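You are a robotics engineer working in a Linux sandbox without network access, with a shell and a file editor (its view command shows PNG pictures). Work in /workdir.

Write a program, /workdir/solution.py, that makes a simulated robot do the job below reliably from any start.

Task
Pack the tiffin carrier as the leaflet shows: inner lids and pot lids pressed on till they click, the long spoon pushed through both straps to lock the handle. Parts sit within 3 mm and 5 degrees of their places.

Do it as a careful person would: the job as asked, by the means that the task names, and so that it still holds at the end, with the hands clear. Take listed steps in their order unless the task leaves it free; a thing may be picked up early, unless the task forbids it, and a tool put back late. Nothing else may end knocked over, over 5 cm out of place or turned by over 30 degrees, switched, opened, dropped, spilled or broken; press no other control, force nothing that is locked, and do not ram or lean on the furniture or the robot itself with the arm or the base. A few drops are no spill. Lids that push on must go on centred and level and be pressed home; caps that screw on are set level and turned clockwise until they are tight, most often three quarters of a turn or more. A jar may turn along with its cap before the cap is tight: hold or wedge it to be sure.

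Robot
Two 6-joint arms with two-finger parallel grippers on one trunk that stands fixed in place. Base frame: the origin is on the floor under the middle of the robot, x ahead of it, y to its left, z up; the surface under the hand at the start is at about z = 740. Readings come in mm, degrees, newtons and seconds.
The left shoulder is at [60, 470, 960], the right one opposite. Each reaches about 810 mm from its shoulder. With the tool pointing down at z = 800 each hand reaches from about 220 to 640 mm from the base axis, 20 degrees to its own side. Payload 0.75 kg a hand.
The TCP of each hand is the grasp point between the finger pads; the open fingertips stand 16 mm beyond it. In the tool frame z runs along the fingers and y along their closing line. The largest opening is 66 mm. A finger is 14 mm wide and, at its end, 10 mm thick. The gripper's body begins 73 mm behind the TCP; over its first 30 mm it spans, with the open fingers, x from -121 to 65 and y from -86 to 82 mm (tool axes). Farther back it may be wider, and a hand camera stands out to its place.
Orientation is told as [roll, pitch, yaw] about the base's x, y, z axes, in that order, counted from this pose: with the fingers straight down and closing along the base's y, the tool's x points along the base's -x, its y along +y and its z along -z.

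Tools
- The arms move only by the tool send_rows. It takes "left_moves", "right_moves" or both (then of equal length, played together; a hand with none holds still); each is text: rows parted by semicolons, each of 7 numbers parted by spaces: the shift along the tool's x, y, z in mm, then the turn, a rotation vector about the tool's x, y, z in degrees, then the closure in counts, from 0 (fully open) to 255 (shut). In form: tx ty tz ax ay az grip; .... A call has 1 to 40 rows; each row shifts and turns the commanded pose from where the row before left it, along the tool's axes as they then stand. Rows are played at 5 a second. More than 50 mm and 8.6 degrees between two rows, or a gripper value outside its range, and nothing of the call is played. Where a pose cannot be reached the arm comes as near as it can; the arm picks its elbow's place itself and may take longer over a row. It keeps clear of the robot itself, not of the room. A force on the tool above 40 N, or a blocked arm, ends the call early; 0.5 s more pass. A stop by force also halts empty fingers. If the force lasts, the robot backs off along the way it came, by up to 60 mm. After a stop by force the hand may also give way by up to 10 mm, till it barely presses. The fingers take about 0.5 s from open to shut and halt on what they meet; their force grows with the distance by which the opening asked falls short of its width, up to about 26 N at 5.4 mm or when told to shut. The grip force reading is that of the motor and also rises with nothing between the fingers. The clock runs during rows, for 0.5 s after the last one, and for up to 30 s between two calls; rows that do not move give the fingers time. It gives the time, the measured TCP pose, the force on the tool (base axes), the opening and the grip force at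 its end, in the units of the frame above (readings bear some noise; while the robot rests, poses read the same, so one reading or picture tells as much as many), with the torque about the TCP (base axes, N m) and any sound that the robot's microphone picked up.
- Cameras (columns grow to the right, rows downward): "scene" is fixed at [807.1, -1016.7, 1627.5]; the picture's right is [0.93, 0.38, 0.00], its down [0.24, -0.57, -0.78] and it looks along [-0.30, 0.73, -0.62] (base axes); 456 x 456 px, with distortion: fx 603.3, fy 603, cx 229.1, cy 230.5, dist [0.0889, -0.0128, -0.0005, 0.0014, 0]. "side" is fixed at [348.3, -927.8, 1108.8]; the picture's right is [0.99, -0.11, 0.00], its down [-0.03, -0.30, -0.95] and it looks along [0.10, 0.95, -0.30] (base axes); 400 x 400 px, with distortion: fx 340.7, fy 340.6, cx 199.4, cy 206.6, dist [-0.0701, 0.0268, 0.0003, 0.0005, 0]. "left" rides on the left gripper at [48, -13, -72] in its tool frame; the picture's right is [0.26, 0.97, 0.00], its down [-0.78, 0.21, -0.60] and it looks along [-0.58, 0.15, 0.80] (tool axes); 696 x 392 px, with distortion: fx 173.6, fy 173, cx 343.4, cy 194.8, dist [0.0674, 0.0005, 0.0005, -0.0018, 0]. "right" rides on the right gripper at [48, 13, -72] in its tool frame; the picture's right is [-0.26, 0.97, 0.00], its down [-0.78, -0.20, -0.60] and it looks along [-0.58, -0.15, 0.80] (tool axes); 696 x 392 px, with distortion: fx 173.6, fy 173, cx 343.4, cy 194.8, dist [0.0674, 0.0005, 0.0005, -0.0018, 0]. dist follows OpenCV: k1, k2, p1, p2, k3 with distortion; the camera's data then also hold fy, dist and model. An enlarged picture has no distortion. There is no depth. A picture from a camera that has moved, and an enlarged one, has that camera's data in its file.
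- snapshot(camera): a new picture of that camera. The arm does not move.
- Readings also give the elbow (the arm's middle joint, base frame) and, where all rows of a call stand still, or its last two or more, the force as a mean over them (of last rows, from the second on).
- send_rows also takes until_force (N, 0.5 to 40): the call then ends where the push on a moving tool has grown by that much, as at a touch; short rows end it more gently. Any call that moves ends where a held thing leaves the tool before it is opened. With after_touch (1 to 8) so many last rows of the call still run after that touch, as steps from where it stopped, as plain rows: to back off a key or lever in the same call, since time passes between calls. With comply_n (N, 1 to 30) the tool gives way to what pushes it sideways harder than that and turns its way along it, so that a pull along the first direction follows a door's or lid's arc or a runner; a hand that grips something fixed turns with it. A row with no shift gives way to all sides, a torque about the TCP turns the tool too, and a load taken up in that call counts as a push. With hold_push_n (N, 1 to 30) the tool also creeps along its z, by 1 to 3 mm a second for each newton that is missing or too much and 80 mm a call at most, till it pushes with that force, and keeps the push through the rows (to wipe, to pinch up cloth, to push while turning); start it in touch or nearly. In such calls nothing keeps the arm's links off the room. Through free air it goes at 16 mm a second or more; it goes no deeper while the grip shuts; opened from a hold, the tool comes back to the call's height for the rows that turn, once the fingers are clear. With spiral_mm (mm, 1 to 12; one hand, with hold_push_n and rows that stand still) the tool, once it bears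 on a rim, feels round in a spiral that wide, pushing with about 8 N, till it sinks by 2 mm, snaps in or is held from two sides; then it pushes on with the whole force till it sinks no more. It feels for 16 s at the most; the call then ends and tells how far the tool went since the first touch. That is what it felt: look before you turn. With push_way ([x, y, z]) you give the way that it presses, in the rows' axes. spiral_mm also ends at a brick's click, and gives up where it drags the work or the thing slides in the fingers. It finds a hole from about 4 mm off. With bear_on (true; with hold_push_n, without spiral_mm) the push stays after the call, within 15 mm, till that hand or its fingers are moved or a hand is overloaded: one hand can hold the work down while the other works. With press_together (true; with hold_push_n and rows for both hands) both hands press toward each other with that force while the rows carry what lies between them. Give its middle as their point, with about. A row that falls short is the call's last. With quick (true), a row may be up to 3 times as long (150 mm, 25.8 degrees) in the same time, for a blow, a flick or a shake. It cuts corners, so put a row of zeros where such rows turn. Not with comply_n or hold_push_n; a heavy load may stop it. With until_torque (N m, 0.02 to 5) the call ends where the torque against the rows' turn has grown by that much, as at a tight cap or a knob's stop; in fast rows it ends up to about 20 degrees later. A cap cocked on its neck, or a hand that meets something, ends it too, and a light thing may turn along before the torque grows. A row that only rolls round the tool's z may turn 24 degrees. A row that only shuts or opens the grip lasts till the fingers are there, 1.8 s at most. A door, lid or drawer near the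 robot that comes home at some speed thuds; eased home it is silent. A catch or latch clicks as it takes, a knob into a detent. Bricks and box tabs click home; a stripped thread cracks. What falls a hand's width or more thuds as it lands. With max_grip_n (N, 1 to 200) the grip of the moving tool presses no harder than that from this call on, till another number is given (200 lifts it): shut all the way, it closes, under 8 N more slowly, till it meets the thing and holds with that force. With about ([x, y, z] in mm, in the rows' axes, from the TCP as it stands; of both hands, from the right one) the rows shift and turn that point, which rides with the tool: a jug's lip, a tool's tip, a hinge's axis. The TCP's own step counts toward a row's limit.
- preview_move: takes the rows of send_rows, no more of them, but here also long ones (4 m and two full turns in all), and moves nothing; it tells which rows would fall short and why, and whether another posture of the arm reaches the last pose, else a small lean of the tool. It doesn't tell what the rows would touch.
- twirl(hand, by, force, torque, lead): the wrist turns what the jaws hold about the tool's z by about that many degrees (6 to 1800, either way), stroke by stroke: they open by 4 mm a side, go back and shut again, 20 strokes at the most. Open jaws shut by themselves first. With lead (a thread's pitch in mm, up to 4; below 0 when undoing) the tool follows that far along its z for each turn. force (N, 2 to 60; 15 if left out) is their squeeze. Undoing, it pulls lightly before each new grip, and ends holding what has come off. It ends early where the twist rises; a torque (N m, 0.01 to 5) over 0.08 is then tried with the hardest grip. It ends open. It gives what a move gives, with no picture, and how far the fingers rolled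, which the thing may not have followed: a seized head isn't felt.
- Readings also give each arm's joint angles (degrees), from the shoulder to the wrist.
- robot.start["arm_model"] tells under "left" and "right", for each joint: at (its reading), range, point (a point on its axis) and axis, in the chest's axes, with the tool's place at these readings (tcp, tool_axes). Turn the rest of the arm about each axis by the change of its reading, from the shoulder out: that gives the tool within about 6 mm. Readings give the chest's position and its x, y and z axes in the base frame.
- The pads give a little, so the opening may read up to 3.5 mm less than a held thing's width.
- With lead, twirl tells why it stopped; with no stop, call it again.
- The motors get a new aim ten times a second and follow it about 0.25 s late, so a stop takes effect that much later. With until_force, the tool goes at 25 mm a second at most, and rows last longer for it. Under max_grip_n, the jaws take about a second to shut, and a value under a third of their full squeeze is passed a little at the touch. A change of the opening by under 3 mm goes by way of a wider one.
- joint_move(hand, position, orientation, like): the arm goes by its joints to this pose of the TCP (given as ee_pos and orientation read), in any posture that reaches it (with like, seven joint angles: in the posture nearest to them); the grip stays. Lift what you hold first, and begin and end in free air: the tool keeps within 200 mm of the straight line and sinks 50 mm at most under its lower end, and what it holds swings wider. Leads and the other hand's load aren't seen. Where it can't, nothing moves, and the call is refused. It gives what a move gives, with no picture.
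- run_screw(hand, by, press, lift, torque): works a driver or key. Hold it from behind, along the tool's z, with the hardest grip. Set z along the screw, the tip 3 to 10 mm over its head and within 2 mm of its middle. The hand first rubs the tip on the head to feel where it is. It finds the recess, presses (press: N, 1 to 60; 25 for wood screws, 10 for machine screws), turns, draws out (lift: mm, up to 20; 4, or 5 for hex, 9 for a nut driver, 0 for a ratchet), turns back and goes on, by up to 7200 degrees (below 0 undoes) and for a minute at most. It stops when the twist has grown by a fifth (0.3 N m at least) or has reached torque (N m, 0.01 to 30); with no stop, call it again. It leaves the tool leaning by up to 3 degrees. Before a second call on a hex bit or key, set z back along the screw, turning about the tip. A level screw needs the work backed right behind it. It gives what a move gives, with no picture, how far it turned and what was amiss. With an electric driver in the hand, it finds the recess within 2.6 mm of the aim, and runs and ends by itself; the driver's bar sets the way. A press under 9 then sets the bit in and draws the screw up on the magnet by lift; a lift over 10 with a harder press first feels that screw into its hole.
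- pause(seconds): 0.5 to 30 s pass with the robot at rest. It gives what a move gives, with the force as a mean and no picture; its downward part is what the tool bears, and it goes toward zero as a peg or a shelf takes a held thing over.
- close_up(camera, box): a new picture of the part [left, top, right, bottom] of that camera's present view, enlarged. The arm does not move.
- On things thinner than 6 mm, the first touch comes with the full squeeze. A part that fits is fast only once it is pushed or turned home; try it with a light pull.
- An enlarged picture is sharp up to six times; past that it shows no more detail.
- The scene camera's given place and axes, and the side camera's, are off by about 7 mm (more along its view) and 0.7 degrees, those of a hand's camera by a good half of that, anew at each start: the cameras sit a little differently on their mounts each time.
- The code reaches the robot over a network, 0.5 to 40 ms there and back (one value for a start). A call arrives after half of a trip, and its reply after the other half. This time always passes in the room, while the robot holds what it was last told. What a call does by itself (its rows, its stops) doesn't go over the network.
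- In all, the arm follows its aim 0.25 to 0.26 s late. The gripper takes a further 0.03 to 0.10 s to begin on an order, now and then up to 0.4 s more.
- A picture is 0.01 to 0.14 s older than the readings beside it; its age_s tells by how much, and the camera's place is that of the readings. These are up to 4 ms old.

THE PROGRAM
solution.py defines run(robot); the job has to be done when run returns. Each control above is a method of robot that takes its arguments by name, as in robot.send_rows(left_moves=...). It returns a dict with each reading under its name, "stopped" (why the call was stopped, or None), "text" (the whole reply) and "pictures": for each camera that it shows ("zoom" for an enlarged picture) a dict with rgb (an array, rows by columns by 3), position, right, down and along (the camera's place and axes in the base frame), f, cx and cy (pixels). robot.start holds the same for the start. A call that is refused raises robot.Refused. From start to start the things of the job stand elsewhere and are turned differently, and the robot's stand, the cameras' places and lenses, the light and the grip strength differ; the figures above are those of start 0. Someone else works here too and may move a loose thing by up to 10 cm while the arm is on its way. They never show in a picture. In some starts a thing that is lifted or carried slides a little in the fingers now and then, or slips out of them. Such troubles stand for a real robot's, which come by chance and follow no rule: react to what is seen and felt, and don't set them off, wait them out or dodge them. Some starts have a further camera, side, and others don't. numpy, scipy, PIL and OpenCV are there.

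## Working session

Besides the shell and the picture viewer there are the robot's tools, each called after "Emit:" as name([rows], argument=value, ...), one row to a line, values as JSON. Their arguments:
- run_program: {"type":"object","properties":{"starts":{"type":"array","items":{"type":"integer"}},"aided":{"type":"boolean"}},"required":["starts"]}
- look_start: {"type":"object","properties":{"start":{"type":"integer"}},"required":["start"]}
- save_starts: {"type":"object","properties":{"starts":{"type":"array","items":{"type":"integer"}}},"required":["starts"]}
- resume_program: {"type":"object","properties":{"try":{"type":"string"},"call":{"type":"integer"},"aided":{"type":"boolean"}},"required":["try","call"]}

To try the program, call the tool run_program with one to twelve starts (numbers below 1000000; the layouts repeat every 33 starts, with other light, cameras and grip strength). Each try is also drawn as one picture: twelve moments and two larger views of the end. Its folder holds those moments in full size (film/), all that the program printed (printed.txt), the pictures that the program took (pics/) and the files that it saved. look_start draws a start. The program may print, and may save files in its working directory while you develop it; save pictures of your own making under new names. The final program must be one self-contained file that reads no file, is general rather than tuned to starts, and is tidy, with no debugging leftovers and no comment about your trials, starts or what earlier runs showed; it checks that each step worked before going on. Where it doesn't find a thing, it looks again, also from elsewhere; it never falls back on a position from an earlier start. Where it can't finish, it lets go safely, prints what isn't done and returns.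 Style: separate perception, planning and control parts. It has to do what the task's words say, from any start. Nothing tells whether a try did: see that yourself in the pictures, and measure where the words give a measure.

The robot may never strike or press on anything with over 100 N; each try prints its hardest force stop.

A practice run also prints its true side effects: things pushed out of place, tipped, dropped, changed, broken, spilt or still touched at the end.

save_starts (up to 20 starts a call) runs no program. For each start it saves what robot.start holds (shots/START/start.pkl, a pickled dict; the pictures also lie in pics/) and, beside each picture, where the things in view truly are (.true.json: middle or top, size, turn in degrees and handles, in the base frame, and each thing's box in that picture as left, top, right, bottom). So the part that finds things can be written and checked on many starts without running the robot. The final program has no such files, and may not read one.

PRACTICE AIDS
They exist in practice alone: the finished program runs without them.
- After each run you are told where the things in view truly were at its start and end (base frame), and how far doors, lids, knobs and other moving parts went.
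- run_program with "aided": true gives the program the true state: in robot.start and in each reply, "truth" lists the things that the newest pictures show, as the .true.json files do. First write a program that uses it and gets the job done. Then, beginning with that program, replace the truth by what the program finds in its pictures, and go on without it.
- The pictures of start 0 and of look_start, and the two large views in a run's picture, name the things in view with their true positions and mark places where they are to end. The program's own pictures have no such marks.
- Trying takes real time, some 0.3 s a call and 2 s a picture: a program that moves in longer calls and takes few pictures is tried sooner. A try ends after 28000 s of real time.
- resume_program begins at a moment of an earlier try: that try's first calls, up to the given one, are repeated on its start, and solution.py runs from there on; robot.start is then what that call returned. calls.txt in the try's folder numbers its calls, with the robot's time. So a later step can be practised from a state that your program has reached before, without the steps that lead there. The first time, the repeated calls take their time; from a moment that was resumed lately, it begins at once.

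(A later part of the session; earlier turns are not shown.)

```bash
cd /workdir; cat src/g_job.py
```

```text
# ======================================================================================
# Control: the job
# ======================================================================================

# The right hand's x, y, z, heading, tilt and lean (degrees); the left hand mirrors them.
PARKED = (310, -375, 1140, 65, 46, 0)
LOOKOUTS = [(320, -420, 1060, 0, 10, 0), (430, -430, 1060, 75, 20, 0), (520, -330, 1060, 60, 10, -15),
            (420, -170, 1060, 70, 25, 0), (330, -150, 1060, 0, 25, 0), (400, -200, 1060, -60, 0, 0),
            (500, -380, 1060, -40, 0, 20), (290, -330, 1080, 20, 0, -15)]
WIDE_OPEN = 66.0
ATTEMPTS = 9
# How far a thing may have swung about the fingers' closing line.
SWINGS = rad([-20, -15, -10, -5, 5, 10, 15, 20])
SELF_CENTRING = ("carrier lid", "handle", "spoon")
# Where to try again, in the frame's axes, when a thing doesn't go in.
NUDGES = np.array([(0, 0), (0, 0), (1.5, 0.8), (-1.5, -0.8), (-0.8, 1.5), (0.8, -1.5)])


def lookout(side, x, y, z, heading, tilt, lean):
    mirror = 1 if side == "right" else -1
    return shift(x, mirror * y, z) @ tool(*rad([mirror * heading, tilt, mirror * lean]))


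class Hold:
    """A thing in a hand; `inside` is its pose in the tool's axes."""

    def __init__(self, arm, thing, grasp):
        self.arm, self.thing, self.grasp = arm, thing, grasp
        self.inside, self.taken_from = inv(arm.pose) @ thing.pose, thing.pose

    @property
    def firm(self):
        return max(0.8, self.grasp.width - 5) < self.arm.width < self.grasp.width + 3.5

    @property
    def pose(self):
        return self.arm.pose @ self.inside

    def cloud(self):
        return apply(self.pose, self.thing.shape.cloud)

    def check(self):
        if not self.firm:
            raise Mishap(f"the {self.thing.name} is not in the fingers")

    def see(self, table, views, watches=(), play=1.0):
        """Brings the pose in the hand up to date; `play` tells how much it may have changed."""
        hand, spread = views[-1].tool(), np.repeat([1.5 * min(play, 1), 2 * play], 3)
        self.thing.pose = hand @ self.inside
        swung = hand @ shift(z=6) @ turn("y", SWINGS) @ shift(z=-6) @ self.inside
        table.see(views, self.thing, spread, inv(self.inside)[:3, 3], watches, swung if play else ())
        self.inside = inv(hand) @ self.thing.pose

    def aim(self, seat, planned):
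        """The tool's pose that has the thing on a seat, turned as in a planned pose of the tool."""
        turned = planned @ self.inside
        if self.thing.shape.turns:
            goal = min(seat @ self.thing.shape.symmetries(), key=lambda T: separation(T, turned)[1])
        else:
            goal = at(levelled(turned, seat), seat[:3, 3])
        return goal @ inv(self.inside)


class Job:
    def __init__(self, robot):
        self.link = Link(robot)
        self.arms = {side: Arm(self.link, side) for side in SHOULDER}
        self.steps, self.tried = leaflet(), []
        self.table = self.scene = self.hold = None
        self.way_out = {side: [] for side in SHOULDER}

    @property
    def step(self):
        return self.steps[0]

    @property
    def seat(self):
        return seat_of(self.step, self.table.things)

    @property
    def vessel(self):
        return called(self.table.things, self.step.closes)

    # ---- getting about ----

    def room(self):
        return Room([thing for thing in self.table.things if not (self.hold and thing is self.hold.thing)], self.table.board)

    def leave(self, arm):
        """Takes a hand back along the way by which it came close to something."""
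        poses, self.way_out[arm.side] = self.way_out[arm.side], []
        if poses:
            arm.move(*poses, speed=12)

    def travel(self, arm, goal):
        self.leave(arm)
        load = (self.hold.thing.shape, self.hold.inside) if self.hold and self.hold.arm is arm else None
        poses = Router(self.room(), arm.side, arm.pose, goal, max(arm.width, 0), load).route()
        if poses is None:
            raise NoWay(f"there is no clear way for the {arm.side} hand")
        arm.move(*poses, speed=24 if load else 34)

    def park(self, arm):
        """Takes a hand out of the way, to where it watches the carrier."""
        parked = lookout(arm.side, *PARKED)
        self.leave(arm)
        try:
            if separation(arm.pose, parked)[0] > 30:
                self.travel(arm, parked)
        except NoWay:
            arm.move(shift(z=60) @ arm.pose, speed=6)
            self.travel(arm, parked)
        if arm.closure:
            arm.grip(WIDE_OPEN)

    def take_hand(self, side):
        for arm in self.arms.values():
            if arm.side != side:
                self.park(arm)
        return self.arms[side]

    # ---- looking round ----

    def look_round(self, variant):
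        """Pictures from high above the table; each variant takes them from other places."""
        views, aside = [], np.array([(0, 0, 0, 0, 0, 0), (25, 20, 0, 20, 0, 0), (15, -10, 0, -20, 5, 0)][variant])
        aside[2] = 40 * (self.step.kind in ("handle", "spoon"))
        for side in self.arms:
            arm, pictures, mounts = self.take_hand(side), [], []
            self.park(arm)
            for place in LOOKOUTS:
                arm.move(lookout(side, *(place + aside)))
                pictures.append(arm.snap())
                mounts.append(untwist(inv(self.link.tool(side) @ arm.model.told_mount) @ camera_pose(pictures[-1])))
            if self.table is None:
                arm.model.told_mount = arm.model.told_mount @ twist(np.median(mounts, axis=0))
            arm.move(lookout(side, *PARKED))
            views += [View(picture, arm.model, WIDE_OPEN) for picture in pictures]
        return views

    def survey(self):
        """Finds everything, looking again from elsewhere while something is missing."""
        views, first = [], self.table is None
        for variant in range(3):
            views = views[-2 * len(LOOKOUTS):] + self.look_round(variant)
            if first:
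                board = calibrate(views)
                self.table = Table(board.pose())
            missing = ["board"] if first and board.agreement < 0.55 else self.table.take_stock(views, self.step)
            if not missing:
                break
        if first and "board" not in missing:
            self.table.refine(views)
            picture = self.link.picture("scene", np.eye(4))
            self.scene = self.table.locate(Watch(picture, camera_pose(picture), views[-1:], doubt=3))
        return missing

    def watch(self, view, thing):
        """The idle hand's and the scene camera's pictures of a thing at the carrier, and of the hand that took a view of it."""
        idle, = (arm for arm in self.arms.values() if arm.model is not view.model)
        straps = self.table.frame.cloud()
        points = np.r_[thing.cloud(), straps[straps[:, 2] > self.seat[2, 3] - 110]]
        picture = idle.snap(points)
        views = [view, View(picture, idle.model, idle.width)]
        return [Watch(picture, views[1].camera(), views), Watch(self.link.picture("scene", self.scene, points), self.scene, views)]

    def sight_carrier(self, views, thing, all_round=False):
        """Brings the carrier's pose up to date without the help of a thing at hand, or of a pot that moves with it.

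        Returns the watches that show the carrier, if they are asked for or the hand's own views fail.
        """
        table, apart = self.table, [thing, *[self.vessel] * (thing.kind == "pot lid")]
        if not all_round and not table.see_carrier(views, *apart).absent:
            return []
        watches = [watch for watch in self.watch(views[-1], thing) if table.lines_up(watch, thing)]
        before = table.frame.pose
        if table.see_carrier(views, *apart).absent and not watches:
            raise Mishap("the carrier is not where it was")
        for watch in watches:
            watch.move(table.frame.pose @ inv(before))
        return watches

    # ---- taking and putting down ----

    def approach(self, thing, plan):
        """Brings the open hand close to a thing and looks at it; returns the tool's pose for the grasp in the thing's axes."""
        arm, grasp, table = self.take_hand(plan.side), plan.grasp, self.table
        held_as, way = inv(thing.pose) @ plan.pick, plan.pick_way
        self.leave(arm)
        arm.grip(grasp.free_at + 3 if thing.packed else grasp.open_to)
        self.travel(arm, shift(*way[0]) @ plan.pick)
        self.way_out[arm.side] = [arm.pose]
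        lean = 0.5 if lean_of(thing.pose) < rad(2) or thing.kind == "spoon" else 3.0
        views, leeway = [], thing.shape.leeway(4, 2, lean, 2)
        if thing.packed:
            self.sight_carrier([arm.look()], thing)
        else:
            if len(self.tried) == 1 and table.gone(arm.look(), thing.place, 150):
                raise Mishap("something has been moved")
            views.append(arm.look(thing.cloud()))
            if table.see(views, thing, leeway).absent:
                raise Mishap(f"the {thing.name} is not where it was")
        closer = shifted((thing.pose @ held_as)[None], [*(w for w in way[1:-1] if norm(w) > 32), 30 * unit(way[-2])])[0]
        self.way_out[arm.side] = [*closer[::-1], *self.way_out[arm.side]]
        arm.move(*closer, speed=10)
        if not thing.packed and not table.see([*views, arm.look(thing.cloud())], thing, leeway).found:
            raise Mishap(f"the {thing.name} is not where it was")
        return held_as

    def pick(self, thing, plan, held_as):
        arm = self.arms[plan.side]
        arm.glide(self.room().grounded((thing.pose @ held_as)[None])[0], unit(plan.pick_way[-2]), (22, 14, 8, 4, 0))
        arm.grip(0)
        self.hold = Hold(arm, thing, plan.grasp)
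        self.hold.check()

    def lift(self):
        """Lifts the held thing a little; if it then hangs askew, it is set back. Tells whether it is still held."""
        hold, arm = self.hold, self.hold.arm
        begun, grasped = arm.pose, hold.inside
        self.way_out[arm.side] = [shift(z=LIFT) @ begun]
        for height, speed in ((14, 4), (LIFT, 8)):
            arm.move(shift(z=height) @ begun, speed=speed)
            hold.check()
        hold.see(self.table, [arm.look(hold.cloud())], play=2)
        if lean_of(inv(grasped) @ hold.inside) > rad(11 + 4 * (len(self.tried) - 1)):
            arm.move(begun, speed=6)
            self.release(hold.taken_from)
            return False
        self.way_out[arm.side] = []
        return True

    def carry(self, seat, ways, plan):
        """Carries the held thing to the start of a way to its seat; returns the tool's pose there and the way."""
        hold, arm = self.hold, self.hold.arm
        options = place_options(self.room(), arm.side, seat, hold.thing, inv(hold.inside), hold.grasp.free_at, ways)
        best = np.argmax(options.ratings - 0.5 * np.abs(inverse(arm.side, options.poses)[:, 5] - arm.joints[5]))
        place, way = options.poses[best], options.ways[best]
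        if options.ratings[best] < UNREACHABLE / 2:
            place, way = hold.aim(seat, plan.place), plan.place_way
        self.travel(arm, shift(*way[0]) @ place)
        hold.check()
        self.way_out[arm.side] = [arm.pose]
        return place, way

    def release(self, seat=None):
        """Opens the fingers; what they held then lies level with the seat, if it has one."""
        hold, self.hold = self.hold, None
        if seat is not None:
            hold.thing.pose = settled(hold.pose, seat)
        hold.arm.relax()
        hold.arm.grip(hold.grasp.free_at)

    def put_down(self, spot, plan):
        hold, arm = self.hold, self.hold.arm
        place, way = self.carry(spot, [FROM_ABOVE], plan)
        hold.see(self.table, [arm.look(hold.cloud())])
        place = hold.aim(spot, place)
        arm.move(shift(z=12) @ place, speed=10)
        arm.glide(place, UP, (8, 4))
        arm.bear(place, 4)
        self.release(spot)
        self.leave(arm)

    # ---- packing ----

    def align(self, place, all_round=False, play=1.0):
        """Looks at the held thing and the carrier; returns the tool's pose that seats the thing."""
        hold, arm, table, vessel = self.hold, self.hold.arm, self.table, self.vessel
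        hold.check()
        hold.thing.pose = hold.pose
        views = [arm.look(), arm.look(np.r_[hold.cloud(), apply(self.seat, hold.thing.shape.cloud)])]
        hold.see(table, views, self.sight_carrier(views, hold.thing, all_round), play)
        if vessel and not vessel.closed:
            table.see(views, vessel, vessel.shape.leeway(1.5, 0.3, 0.2, 0))
        return hold.aim(self.seat, place)

    def enter(self, place, way):
        """Brings the held thing in between the straps, till it is over its seat."""
        arm, over = self.hold.arm, way[0][2] * UP
        near = over + 35 * unit(way[0] - over)
        if self.step.kind != "handle":
            arm.move(shift(*near) @ place, speed=12)
            place = self.align(place)
            arm.move(shift(*near) @ place)
        self.way_out[arm.side] = [shift(*over) @ place, shift(*way[0]) @ place]
        arm.move(shift(*over) @ place, speed=4)
        return place

    def lower(self, place, way):
        """Lowers the held thing onto its seat; where it doesn't go in, the hand rises and tries a little aside."""
        arm = self.hold.arm
        closing = self.vessel is not None and not self.vessel.closed
        put = self.slip_on if self.step.kind == "handle" else self.press_home if closing else self.set_down
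        hover = 11 + (STRAP_TOP - self.step.seat[2, 3] if self.step.kind == "handle" else 4)
        for nudge in NUDGES:
            self.way_out[arm.side] = [shift(z=way[0][2]) @ place, shift(*way[0]) @ place]
            if arm.pose[2, 3] < place[2, 3] + hover - 4:
                arm.move(at(arm.pose, [*arm.pose[:2, 3], place[2, 3] + hover]), speed=4)
            arm.move(shift(z=hover) @ place, speed=6)
            place = self.align(place, all_round=True)
            if put(shift(*self.table.frame.pose[:3, :2] @ nudge) @ place):
                return
        raise Mishap(f"the {self.step.name} doesn't go in")

    def set_down(self, goal):
        """Sets the held thing down, again while it lands beside the goal; tells whether it got all the way down."""
        hold, arm, aim = self.hold, self.hold.arm, goal
        for again in range(4):
            if again:
                arm.move(shift(z=13) @ aim, speed=4)
            arm.glide(aim, UP, (10, 7, 4))
            arm.bear(aim, 2.5)
            miss = (hold.pose - goal @ hold.inside)[:3, 3]
            if norm(miss[:2]) < 0.9:
                break
            aim = shift(*np.clip(-0.4 * miss[:2], -1, 1)) @ aim
        hold.check()
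        return miss[2] < 7

    def press_home(self, goal):
        """Presses ever harder on the held lid; tells whether it clicked. A pot that was pushed aside is set right."""
        arm, self.link.sounds = self.hold.arm, ""
        try:
            arm.glide(goal, UP, (11, 8, 5))
            for force in (5, 9, 13, 17):
                if "snap" not in self.link.sounds:
                    arm.bear(goal, force)
        finally:
            self.vessel.closed = "snap" in self.link.sounds
        arm.relax()
        if self.vessel.closed and self.step.kind == "pot lid":
            goal = self.align(goal)
            if 1.2 < norm((arm.pose - goal)[:2, 3]) < 5:
                arm.move(shift(z=13) @ arm.pose, speed=4)
                self.set_down(self.align(goal))
        return self.vessel.closed

    def slip_on(self, goal):
        """Lowers the handle over the straps; tells whether it got down. While it rests on them, it is drawn lightly to and fro."""
        arm, top, along = self.hold.arm, STRAP_TOP - self.step.seat[2, 3], self.table.frame.pose[:3, 0]
        arm.glide(goal, UP, top + np.array([8, 5, 2.5]))
        for sweep in (0, 0, 1.5, 3, 1.5, 0, -1.5, -3, -4.5, -2, 0, 2, 4.5):
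            arm.bear(shift(*sweep * along + (top - 6) * UP) @ goal)
            if arm.pose[2, 3] < goal[2, 3] + top - 3.5:
                break
        return arm.sink(shift(*sweep * along / 2) @ goal, top - 9) < 7

    def thread(self, place, way):
        """Pushes the spoon through the straps, aiming anew before each hole and checking that it went through."""
        arm, back = self.hold.arm, unit(way[0])
        self.way_out[arm.side] = [shift(*way[0]) @ place]
        for strap in (STRAP_AT, -STRAP_AT):
            if (arm.pose - place)[:3, 3] @ back > strap - SPOON_HOME - SPOON_TIP - 6:
                place = self.pierce(place, back, strap)
        arm.glide(shift(z=-1) @ place, back, (2.5, 0))
        self.way_out[arm.side] = [shift(z=60) @ place]

    def pierce(self, place, back, strap):
        """Passes the spoon's tip through the hole of the strap that stands so far from the frame's middle.

        Between the straps the shaft shows badly, so there its pose in the hand is only looked at again after a miss.
        """
        arm, touch, begun = self.hold.arm, strap + 1.5 - SPOON_HOME - SPOON_TIP, self.table.frame.place
        pushes = [(12, 9, 6, 2), (-2, -6), (-11,)] + [(-17, -23)] * (strap > 0)
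        for again, nudge in enumerate(1.5 * NUDGES):
            arm.move(shift(*back * (touch + 20)) @ place, speed=6)
            arm.glide(place, back, [touch + 15])
            place = self.align(place, all_round=True, play=1 if again or strap > 0 else 0)
            if norm(self.table.frame.place - begun) > 16:
                break
            if self.slides_in(shift(*self.table.frame.pose[:3, 1:3] @ nudge + back * touch) @ place, back, pushes):
                return place
        raise Mishap("the spoon doesn't go through the strap")

    def slides_in(self, touching, back, pushes):
        """Pushes the spoon on past the pose in which it would touch a strap, unless the carrier gives way or holds it up."""
        arm, spoon, handle = self.hold.arm, self.hold.thing, called(self.table.things, "handle")
        before, marks = self.watch(arm.look(), spoon), apply(handle.pose, handle.shape.edges[:, :3])
        for distances in pushes:
            arm.glide(touching, back, distances)
            held_up = (arm.pose - touching)[:3, 3] @ back - distances[-1]
            if max(held_up - 1, 0) + gone_along(before, self.watch(arm.look(), spoon), marks, -back) > 2.7:
                return False
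        return True

    def insert(self, plan, again):
        """Brings the held thing to its seat, or sets it there again, and lets go of it."""
        thing, way = self.hold.thing, plan.pick_way
        if again:
            place = self.hold.aim(self.seat, plan.pick)
        else:
            place, way = self.carry(self.seat, entry_ways(self.step, self.table.frame.pose), plan)
            place = self.align(place, all_round=self.step.kind == "spoon")
        if self.step.kind == "spoon":
            self.thread(place, way)
        else:
            self.lower(place if again else self.enter(place, way), way)
        thing.name, thing.packed = self.step.name, True
        self.release(self.seat)

    def sits(self, thing, arm):
        """Looks at the step's thing on the carrier; tells whether it sits as it should, the more leniently the more was tried."""
        table, vessel = self.table, self.vessel
        closed = vessel is not None and vessel.closed
        views, leeway = [arm.look(), arm.look(thing.cloud())], thing.shape.leeway(3, *((0.7, 0.3) if closed else (2, 2)), 2)
        target = table.see(views, thing, leeway, watches=self.sight_carrier(views, thing, all_round=True))
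        if closed and thing.kind == "inner lid":
            thing.pose = settled(vessel.pose, self.seat)
            return True
        if target.absent or not (target.found or thing.kind in SELF_CENTRING):
            raise Mishap(f"the {thing.name} does not show on the carrier")
        off = inv(self.seat) @ thing.pose
        if abs(off[2, 3]) > 5 or (lean_of(off) > rad(3.5) and thing.kind != "spoon"):
            return False
        if thing.kind != "handle":
            thing.pose = settled(thing.pose, self.seat)
        if closed:
            vessel.pose = settled(thing.pose, vessel.pose)
        stray = np.hypot(off[0, 3], off[1, 3] / (3 if thing.kind == "spoon" else 1))
        slack = (4.5 if thing.kind == "handle" else 1.8) + 0.04 * (len(self.tried) - 1)**2
        return stray < slack and closed == (vessel is not None)

    def attempt(self):
        """Brings the step's thing one transfer nearer to its seat; tells whether it sits there."""
        step, things, board = self.step, self.table.things, self.table.board
        thing = called(things, step.name) or thing_for(step, things)
        if thing is None:
            raise Mishap(f"the {step.name} was not found")
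        transfer = (not thing.packed and clearing(things, board, self.steps)) or transfer_for(step, thing, things, board, self.tried)
        thing, plan = transfer.thing, transfer.plan
        if plan.side is None:
            raise Mishap(f"no hand can bring the {step.name} to its place")
        self.tried.append((plan.side, plan.grasp))
        arm, held_as = self.arms[plan.side], self.approach(thing, plan)
        if thing.packed and self.sits(thing, arm):
            return True
        again, thing.packed = thing.packed, False
        self.pick(thing, plan, held_as)
        if not again and not self.lift():
            return False
        if transfer.spot is not None:
            self.put_down(transfer.spot, plan)
            self.tried.pop()
            return False
        self.insert(plan, again)
        arm.move(self.way_out[arm.side].pop(0), speed=8)
        return self.sits(thing, arm)

    # ---- setbacks and the whole ----

    def set_free(self, seat):
        """Lowers the held thing straight down till it is borne, and opens the fingers."""
        hold = self.hold
        height = hold.pose[2, 3] - seat[2, 3]
        hold.arm.sink(shift(z=-height) @ hold.arm.pose, height)
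        self.release(seat)

    def put_aside(self):
        """Puts the held thing on the first safe spot to which there is a way."""
        hold = self.hold
        self.leave(hold.arm)
        hold.thing.pose = hold.pose
        planner = Planner(self.table.things, self.table.board, hold.thing)
        for transfer in planner.safe_spots(hold.arm.side, hold.grasp, hold.arm.pose, hold.taken_from[:3, 3]):
            with suppress(NoWay):
                return self.put_down(transfer.spot, transfer.plan)
        raise Mishap(f"there is no free spot for the {hold.thing.name}")

    def let_go(self):
        """Puts down what is still held, on its seat if it is there already, and takes the hands out of the way."""
        hold = self.hold
        if hold and not hold.firm:
            self.release()
        elif hold and (separation(hold.pose, self.seat)[0] < 8 or (self.vessel and self.vessel.closed)):
            hold.thing.name, hold.thing.packed = self.step.name, True
            self.set_free(self.seat)
        elif hold:
            self.put_aside()
        for arm in self.arms.values():
            self.park(arm)

    def pack(self):
        """Does the step at hand; after a mishap it puts down what it holds and looks round anew."""
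        lost, self.tried = False, []
        for _ in range(ATTEMPTS):
            try:
                if lost:
                    self.let_go()
                    self.survey()
                    lost = False
                if self.attempt():
                    return True
            except Exception as mishap:
                print(f"{self.step.name}: {mishap}")
                lost = True
        return False

    def withdraw(self):
        """Ends with the hands empty and clear."""
        for last_resort in (False, False, True):
            try:
                if last_resort and self.hold:
                    self.set_free(self.table.board)
                return self.let_go()
            except Exception as mishap:
                print(mishap)

    def run(self):
        for arm in self.arms.values():
            arm.move(at(arm.pose, [*arm.pose[:2, 3], 1075]), lookout(arm.side, *PARKED))
        missing = self.survey()
        if {"board", "frame"} & set(missing):
            raise Mishap("not found: " + ", ".join(missing))
        while self.steps and self.pack():
            self.steps.pop(0)
        self.withdraw()


def run(robot):
    job = Job(robot)
    try:
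        job.run()
    except Exception as mishap:
        print(mishap)
    print("Not packed: " + ", ".join(dict.fromkeys(step.name for step in job.steps)) if job.steps else "The carrier is packed.")
```

```bash
cd /workdir; cat src/d_finding.py
```

```text
# ======================================================================================
# Perception: finding the board and the things on it
# ======================================================================================

class Chart:
    """Views laid onto a level plane and merged, on a grid of x (rows) and y (columns)."""
    CELL = 2.0

    def __init__(self, views, low=(170, -640), high=(810, 640)):
        self.views, self.low = views, np.array(low, float)
        self.size = ((np.array(high) - low) / self.CELL).astype(int)
        self.grid = self.low + self.CELL * np.stack(np.indices(self.size), -1)

    def merge(self, z, measure):
        """The mean over the views of a measure of their colours, and how well each cell is seen."""
        total, weights = 0, 0
        plane = np.dstack([self.grid, np.full(self.size, z)]).astype(np.float32)
        for view in self.views:
            camera = view.camera()
            points = cv2.transform(plane, inv(camera)[:3])
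            pixels = view.pixels(points).astype(np.float32)
            free = cv2.erode(cv2.remap(view.free(), pixels, None, cv2.INTER_NEAREST) * (points[..., 2] > 15), np.ones((5, 5)))
            weight = free * (np.float32(camera[2, 3] - z) / np.sqrt(np.einsum("ijk,ijk->ij", points, points)))**3
            total, weights = total + weight * measure(view.colours(pixels)), weights + weight
        return total / (weights + 0.05), weights

    def edges(self, z):
        """Edges as complex numbers whose angle is twice that of their normal."""
        def doubled(lab):
            gx, gy = (cv2.Scharr(lab, cv2.CV_32F, *d) / 16 for d in ((0, 1), (1, 0)))
            square = ((gx + 1j * gy)**2).sum(2)
            return square / (np.abs(square) + 40)
        merged = self.merge(z, doubled)[0]
        return sum(k * cv2.GaussianBlur(part, (0, 0), 0.7) for k, part in ((1, merged.real), (1j, merged.imag)))

    def correlator(self, field):
        """A function that sums the field over weighted offsets, from every cell."""
        padded = [fft.next_fast_len(n + 110) for n in self.size]
        spectrum = fft.fft2(field.astype(np.complex64), padded)

        def correlate(offsets, weights):
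            kernel = np.zeros(padded, np.complex64)
            np.add.at(kernel, tuple((offsets / self.CELL).round().astype(int).T), weights)
            return fft.ifft2(spectrum * fft.fft2(kernel).conj()).real[:self.size[0], :self.size[1]]
        return correlate


def guess_board(views):
    """The pose of the board's top, roughly: the oblong that is blue inside and not around."""
    chart = Chart(views)
    blue, _ = chart.merge(BOARD_TOP, lambda lab: np.tanh(-(lab[..., 2] + 4) / 4))
    correlate, offsets = chart.correlator(blue), box(np.arange(-450, 451, 4), np.arange(-195, 196, 4), [0])[:, :2]
    beyond = (np.abs(offsets) - BOARD_HALF).max(1)
    best = []
    for yaw in rad(np.arange(-110, -69, 2.5)):
        score = correlate(offsets @ turn("z", -yaw)[:2, :2], np.select([beyond < -40, beyond < 0], [0.3, 1], -1))
        best.append((score.max(), yaw, chart.grid.reshape(-1, 2)[score.argmax()]))
    _, yaw, middle = max(best, key=lambda found: found[0])
    return shift(*middle, BOARD_TOP) @ turn("z", yaw)


def single(shape, start, spread, parent=None):
    return Target([(shape, np.eye(4))], start, spread, shape.height * UP / 2, parent)


def calibrate(views):
    """Fits the arms' models to the fingers and the board; returns the board."""
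    models = list({view.model.side: view.model for view in views}.values())
    fit(views, [Fingers()], unknowns=models, widths=(25, 12, 5, 2.5), search=False)
    board = single(SHAPES["board"], guess_board(views), [30, 30, 0, 0, 0, 2])
    fit(views, [board, Fingers()], unknowns=[board, *models], widths=(35, 20, 10, 5, 2.5, 1.5), search=False)
    return board


def best_views(views, target, count):
    """The views that show most of a target, most finely."""
    def worth(view):
        points = target.edges(view, [])[:, :3]
        steepness = -unit(points) @ view.camera()[2, :3]
        return (view.f / norm(points, axis=1) * steepness**2).sum()
    return sorted(views, key=worth)[::-1][:count]


def beyond_board(board, place):
    """How far a place lies beyond the board's nearest edge, and the way outwards."""
    local = apply(inv(board), [place[0], place[1], BOARD_TOP])[:2]
    beyond = np.abs(local) - BOARD_HALF
    k = beyond.argmax()
    return beyond[k], board[:3, k] * np.sign(local[k])


def resting_poses(shape, board, place, yaw, level):
    """How a thing whose outline at that level is at a place may lie: on the board, its edge or the table."""
    beyond, out = beyond_board(board, place)
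    flat = shift(*place, BOARD_TOP) @ turn("z", yaw)
    foot = shape.cloud[shape.cloud[:, 2] <= 4]
    reach = (foot @ flat[:3, :3].T @ out).max()
    poses = [flat] * int(beyond < 8) + [shift(z=TABLE_TOP - BOARD_TOP) @ flat] * int(beyond > reach - 8)
    if -6 < beyond < reach + 8:
        tilt = np.arctan2(BOARD_TOP - TABLE_TOP, reach + max(beyond - 0.3 * level, 0))
        tilted = at(twist(np.r_[0, 0, 0, tilt * np.cross([0, 0, 1], out)]) @ flat, flat[:3, 3])
        poses.append(shift(*-level * np.sin(tilt) * out) @ shift(z=reach * np.sin(tilt) + TABLE_TOP - BOARD_TOP) @ tilted)
    return poses


def surface(views, target, points, others=()):
    """The median colour (Lab) of some points of a target, and how grainy it is there."""
    samples = []
    for view in views:
        seen = apply(target.in_camera(view), points)
        bodies = [body for other in others for body in other.bodies(view)]
        pixels = view.pixels(seen[view.shows(seen, bodies)])[None]
        if pixels.shape[1] > len(points) / 2:
            beside = [view.colours(pixels + step)[0, :, 0] for step in ([2, 0], [-2, 0], [0, 2], [0, -2])]
            colours = view.colours(pixels)[0]
            samples.append(np.median(np.c_[colours, np.abs(colours[:, 0] - np.mean(beside, 0))], axis=0))
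    return np.median(samples, axis=0) if samples else np.zeros(4)


@dataclass
class Sought:
    """How many of a kind there are, the level of their outline, and where their colour is taken."""
    count: int
    level: float
    spots: list
    fits: callable = lambda *colours: True


SOUGHT = {
    "tier": Sought(4, 53, [rings((8, 38), (16, 38), (24, 38))]),
    "carrier lid": Sought(1, 5, [rings((7, LID_HEIGHT)), rings((38, 10))], lambda knob, dome: knob[0] < 0.7 * dome[0]),
    "inner lid": Sought(2, 1, [rings((4, 17)), rings((25, 2), (40, 2))],
                        lambda knob, disc: knob[0] > 0.7 * disc[0] > 35 and norm(disc[1:3]) < 25),
    "frame": Sought(1, 2, []),
    "pot lid": Sought(2, 5, [rings((14, 6))], lambda disc: disc[1] < -12),
    "pot": Sought(2, 24, [rings((5, 17), (10, 17))], lambda filling: filling[2] > 8 and filling[1] > -12),
    "rest": Sought(1, 4, [box(span(-40, 40), [-12, 12], [4])], lambda wood: wood[1] > 3),
    "spoon": Sought(1, 0, [rings((6, -3)) + [SPOON_BOWL, 0, 0]], lambda bowl: bowl[0] > 40),
    "handle": Sought(1, 2, [box(span(-25, 25), [0], [HANDLE_GRIP]), box([-55, 55], span(-12, 12), [3])],
                     lambda grip, plate: grip[0] < min(50, 0.8 * plate[0])),
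}
SPOON_LIFTS = SPOON_ON_REST[2, 3], SPOON_DEPTH - 2


@dataclass
class Sighting:
    pose: np.ndarray
    agreement: float
    colours: list


class Finder:
    """Looks for things in a set of views."""

    def __init__(self, views, board, low=(200, -600), high=(790, 600)):
        self.views, self.board, self.chart = views, board, Chart(views, low, high)
        self.on_edges = lru_cache(maxsize=None)(lambda z: self.chart.correlator(self.chart.edges(z)))

    def outline_peaks(self, shape, level, z, taken, count):
        """The places and yaws at which a shape's outline best lies on the chart's edges."""
        rows = silhouette(shape.edges, shift(z=-1e4))
        rows = rows[np.abs(rows[:, 2] + 1e4 - level) < 7]
        points, normals = rows[:, :2], unit(rows[:, 4:2:-1] * [1, -1])
        round_one = np.ptp(norm(points, axis=1)) < 3
        yaws = [0.0] if round_one else np.arange(0, 2 * np.pi / shape.turns, 5 / shape.radius)
        scores = np.array([self.on_edges(z)(points @ R.T, (normals @ R.T @ [1, 1j])**2 / len(points))
                           for R in turn("z", yaws)[:, :2, :2]])
        score, peaks = scores.max(0), []
        for thing in taken:
            score[norm(self.chart.grid - thing.place[:2], axis=2) < 0.8 * thing.shape.cloud[:, 1].max()] = 0
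        for _ in range(count):
            cell = np.unravel_index(score.argmax(), score.shape)
            peaks.append((score[cell], self.chart.grid[cell], yaws[scores[(slice(None), *cell)].argmax()]))
            score[norm(self.chart.grid - self.chart.grid[cell], axis=2) < 20] = 0
        return peaks

    def examine(self, kind, start, leeway, others):
        """Fits a thing near a pose; its sighting finds no agreement unless it has the right colours."""
        target, sought = single(SHAPES[kind], start, leeway), SOUGHT[kind]
        views = best_views(self.views, target, 6)
        fit(views, [target], others)
        colours = [surface(views, target, spot, others) for spot in sought.spots]
        return Sighting(target.pose(), target.agreement * (target.seen > 40 and sought.fits(*colours)), colours)

    def find(self, kind, count, known):
        """Sightings of up to so many things of a kind beside the known ones, the surest first."""
        shape, level = SHAPES[kind], SOUGHT[kind].level
        taken = [thing for thing in known if (kind, thing.kind) != ("spoon", "rest")]
        others = [single(thing.shape, thing.pose, np.zeros(6)) for thing in known]
        peaks, tried, sightings = [], [], []
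        for lift in SPOON_LIFTS if kind == "spoon" else (0, -7):
            peaks += [(*peak, max(lift, 0)) for peak in self.outline_peaks(shape, level, BOARD_TOP + level + lift, taken, count + 6)]
        for score, place, yaw, lift in sorted(peaks, key=lambda peak: -peak[0]):
            if any(norm(place - other) < 10 for other in tried) or beyond_board(self.board, place)[0] > 70:
                continue
            if score < 0.12 or sum(s.agreement > 0.8 for s in sightings) >= count:
                break
            tried.append(place)
            spins = np.arange(6) * np.pi / 6 if kind == "frame" else [0]
            lean = 1 if beyond_board(self.board, place)[0] < -8 else 4
            leeway = shape.leeway(3, lean, lean, 10 if kind == "frame" else 3)
            sightings.append(max((self.examine(kind, shift(z=lift) @ T @ turn("z", spin), leeway, others) for spin in spins
                                  for T in resting_poses(shape, self.board, place, yaw, level)), key=lambda s: s.agreement))
        found = []
        for sighting in sorted(sightings, key=lambda s: -s.agreement):
            if sighting.agreement > 0.55 and all(norm((sighting.pose - s.pose)[:2, 3]) > 1.5 * shape.radius for s in found):
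                found.append(sighting)
        return found[:count]


FILLINGS = {
    "tier": [("rasam tier", lambda c: c[1] - 0.3 * c[2]), ("dal tier", lambda c: c[2]),
             ("rice tier", lambda c: c[3]), ("empty tier", lambda c: 0)],
    "pot": [("cashew pot", lambda c: c[0] - 1.5 * c[1] + 3 * c[3]), ("spice pot", lambda c: 0)],
}


def named(kind, sightings, known):
    """Things of the sightings; tiers and pots are told apart by what they hold: red, yellow, grainy or pale."""
    left, things = list(sightings), []
    for name, likeness in FILLINGS.get(kind, ()):
        if all(thing.name != name for thing in known):
            things.append(Thing(name, kind, left.pop(np.argmax([likeness(s.colours[0]) for s in left])).pose))
    return things + [Thing(kind, kind, sighting.pose) for sighting in left]


def follow(views, parts, start, spread, others, pivot, guesses=()):
    """The target of some parts, fitted near a start; if they don't show there, it looks farther off and at other guesses."""
    def attempt(begin, scale):
        target = Target(parts, begin, scale * np.array(spread, float), pivot)
        fit(views, [target], others)
        return target

    near = attempt(start, 1)
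    if near.found or near.seen < 20:
        return near
    far = max((attempt(begin, 1) for begin in (attempt(start, 2.5).pose(), *guesses)), key=lambda target: target.support)
    return far if far.found and far.agreement > near.agreement + 0.12 and far.support > 1.25 * near.support else near


def gone_along(befores, afters, points, way):
    """How far some points have gone along a way between two sets of pictures from cameras at rest."""
    distances = np.arange(0, 15, 0.5)
    points, unlike = (points[:, None] + box(*[[-1, 1]] * 3)).reshape(-1, 3), np.zeros(len(distances))
    for pair in zip(befores, afters):
        shown = points[np.all([view.shows(apply(inv(view.camera()), points)) for view in pair], axis=0)]
        if len(shown):
            then, now = (view.colours(view.pixels(apply(inv(view.camera()), shown + np.outer(d, way)[:, None])))[..., 0]
                         for view, d in zip(pair, ([0], distances)))
            unlike += np.minimum(np.abs(now - then), 20).sum(1)
    return distances[unlike.argmin()]


class Table:
    """What is known of the board and the things. The carrier is the frame with all that is packed."""

    def __init__(self, board):
        self.board, self.things = board, []

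    @property
    def frame(self):
        return called(self.things, "frame")

    def blockers(self, *apart):
        return [single(thing.shape, thing.pose, np.zeros(6)) for thing in self.things if thing not in apart]

    def take_stock(self, views, step):
        """Finds the carrier and all that is loose anew; the thing of the step at hand may be either.

        Returns the kinds of which some were not found.
        """
        finder, missing = Finder(views, self.board), []
        fast = any(thing.closed for thing in self.things if thing.name == step.closes)
        self.things = [thing for thing in self.things if thing.packed and (fast or thing.name != step.name)]
        if self.things:
            loose = self.find_on_carrier(finder, step)
            if not self.see_carrier(views, *loose).found:
                self.things = [thing for thing in self.things if thing not in loose]
                missing += [] if self.search_carrier(finder) else ["frame"]
                self.find_on_carrier(finder, step)
        for kind, sought in SOUGHT.items():
            count = sought.count - sum(thing.kind == kind for thing in self.things)
            sightings = finder.find(kind, count, self.things) if count else []
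            if len(sightings) < count:
                missing.append(kind)
            if len(sightings) == count or kind not in FILLINGS:
                self.things += named(kind, sightings, self.things)
        if "frame" not in missing and not self.frame.packed:
            flip = self.frame.pose[:3, 0] @ (SHOULDER["right"] - self.frame.place) < 0
            self.frame.pose, self.frame.packed = upright(self.frame.pose) @ turn("z", np.pi * flip), True
        return missing

    def find_on_carrier(self, finder, step):
        """Looks for a step's thing on or about its seat; returns it in a list if it is there."""
        if called(self.things, step.name):
            return []
        seat = self.frame.pose @ step.seat
        starts = [seat, *(shift(z=4) @ seat @ twist([0, 0, 0, *rad(5) * way]) for way in ring(1, 0, 4))]
        if step.kind == "handle":
            starts = [seat, shift(z=STRAP_TOP - step.seat[2, 3]) @ seat]
        best = max((finder.examine(step.kind, start, SHAPES[step.kind].leeway(4, 3, 3, 3), self.blockers()) for start in starts),
                   key=lambda sighting: sighting.agreement)
        found = [Thing(step.name, step.kind, best.pose, packed=True)] if best.agreement > 0.6 else []
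        self.things += found
        return found

    def refine(self, views):
        """Fits the arms' models again, together with all the things."""
        models = list({view.model.side: view.model for view in views}.values())
        targets = [single(thing.shape, thing.pose, [2, 2, 0.5, 0.5, 0.5, 1]) for thing in self.things]
        board = single(SHAPES["board"], self.board, [3, 3, 0, 0, 0, 0.5])
        fit(views, [*targets, board, Fingers()], unknowns=[*targets, board, *models], widths=(2.5, 1.5), search=False)
        self.board = board.pose()
        for thing, target in zip(self.things, targets):
            thing.pose = target.pose()

    def move_carrier(self, T):
        change = T @ inv(self.frame.pose)
        for thing in self.things:
            if thing.packed:
                thing.pose = change @ thing.pose

    def carrier_parts(self, *apart):
        return [(thing.shape, inv(self.frame.pose) @ thing.pose) for thing in self.things if thing.packed and thing not in apart]

    def carrier_top(self):
        return UP * max(thing.place[2] - self.frame.place[2] + thing.shape.height * (thing is not self.frame)
                        for thing in self.things if thing.packed)

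    def around_carrier(self, *apart):
        return self.blockers(*(thing for thing in self.things if thing.packed and thing not in apart))

    def see_carrier(self, views, *apart):
        """Brings the carrier's pose up to date, as this hand sees it, without the help of the things `apart`."""
        top = self.carrier_top()
        start = at(upright(self.frame.pose), [*apply(self.frame.pose, top)[:2], BOARD_TOP])
        target = follow(views, self.carrier_parts(*apart), start, [3, 3, 2, 0.3, 0.3, 1.5], self.around_carrier(*apart), top)
        if target.found:
            self.move_carrier(target.pose())
        return target

    def search_carrier(self, finder):
        """Looks for the carrier all over the board, by its topmost rim."""
        parts = self.carrier_parts()
        shape, part = max((p for p in parts if p[0] in (SHAPES["frame"], SHAPES["tier"])), key=lambda p: p[1][2, 3])
        level = SOUGHT["tier" if shape is SHAPES["tier"] else "frame"].level
        for _, place, _ in finder.outline_peaks(shape, level, BOARD_TOP + part[2, 3] + level, [], 4):
            targets = [Target(parts, shift(*place, BOARD_TOP) @ turn("z", yaw_of(self.frame.pose) + swing), [3, 3, 1, 0.3, 0.3, 6])
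                       for swing in rad([0, 15, -15, 30, -30])]
            views = best_views(finder.views, targets[0], 5)
            for target in targets:
                fit(views, [target])
            best = max(targets, key=lambda target: target.agreement)
            if best.found:
                self.move_carrier(best.pose())
                return True
        return False

    def see(self, views, thing, spread, pivot=None, watches=(), guesses=()):
        """Brings a thing's pose up to date, given how far off it may be; returns its target.

        With watches, the thing is at the carrier, and that is fitted along with it.
        """
        views, pivot = [*views, *watches], thing.shape.height * UP / 2 if pivot is None else pivot
        target = follow(views, [(thing.shape, np.eye(4))], thing.pose, spread, self.blockers(thing), pivot, guesses)
        if watches and not target.absent:
            self.fit_parts(views, thing, [target, *(watch.model for watch in watches)], search=False)
        if target.found:
            thing.pose = target.pose()
        return target

    def locate(self, watch):
        """The true pose of a far camera that has the whole table in view."""
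        parts = [(SHAPES["board"], self.board), *((thing.shape, thing.pose) for thing in self.things)]
        fit([watch], [Target(parts, np.eye(4), np.zeros(6))], unknowns=[watch.model])
        return watch.camera()

    def fit_parts(self, views, apart, along=(), search=True):
        """Fits the frame and the stray of each packed thing from it, `along` with other targets and cameras' models.

        The tiers centre one another, so their strays are drawn towards none.
        """
        def stray(thing):
            T = inv(self.frame.pose) @ thing.pose
            return shift(*-0.25 * (thing.kind == "tier") * T[:2, 3]) @ T

        frame = Target([(self.frame.shape, np.eye(4))], self.frame.pose, [1.5, 1.5, 1, 0.2, 0.2, 3], self.carrier_top())
        parts = {thing: single(thing.shape, stray(thing), thing.shape.leeway(1, 0, thing.kind == "handle", 1), frame)
                 for thing in self.things if thing.packed and thing not in (self.frame, apart)}
        unknowns = [frame, *parts.values(), *along]
        targets = [unknown for unknown in unknowns if isinstance(unknown, Target)]
        fit(views, targets, self.blockers(self.frame, *parts, *[apart] * bool(along)), unknowns, (2.5, 1.5), search)
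        for thing, target in {self.frame: frame, **parts}.items():
            thing.pose = target.pose()

    def lines_up(self, watch, apart):
        """Fits a far camera to the carrier, and the carrier's parts to its picture; tells whether the carrier showed in its place."""
        carrier = Target(self.carrier_parts(apart), self.frame.pose, np.zeros(6))
        expected = apply(carrier.in_camera(watch), self.carrier_top())
        fit([watch], [carrier], self.around_carrier(apart), [watch.model], (3, 1.5))
        off = norm(np.cross(apply(carrier.in_camera(watch), self.carrier_top()), unit(expected)))
        if carrier.seen > 150 and carrier.agreement > 0.5 and off < 11:
            self.fit_parts([watch], apart)
            return True
        return False

    def gone(self, view, near, reach):
        """The loose things near a place that are well in a view but do not show."""
        gone = []
        for thing in self.things:
            if not thing.packed and norm((thing.place - near)[:2]) < reach + thing.shape.radius:
                target = single(thing.shape, thing.pose, [2.5, 2.5, 1.5, 1, 1, 1])
                fit([view], [target], self.blockers(thing))
                if target.seen > 0.6 * len(silhouette(thing.shape.edges, target.in_camera(view))) and target.agreement < 0.35:
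                    gone.append(thing)
        return gone
```

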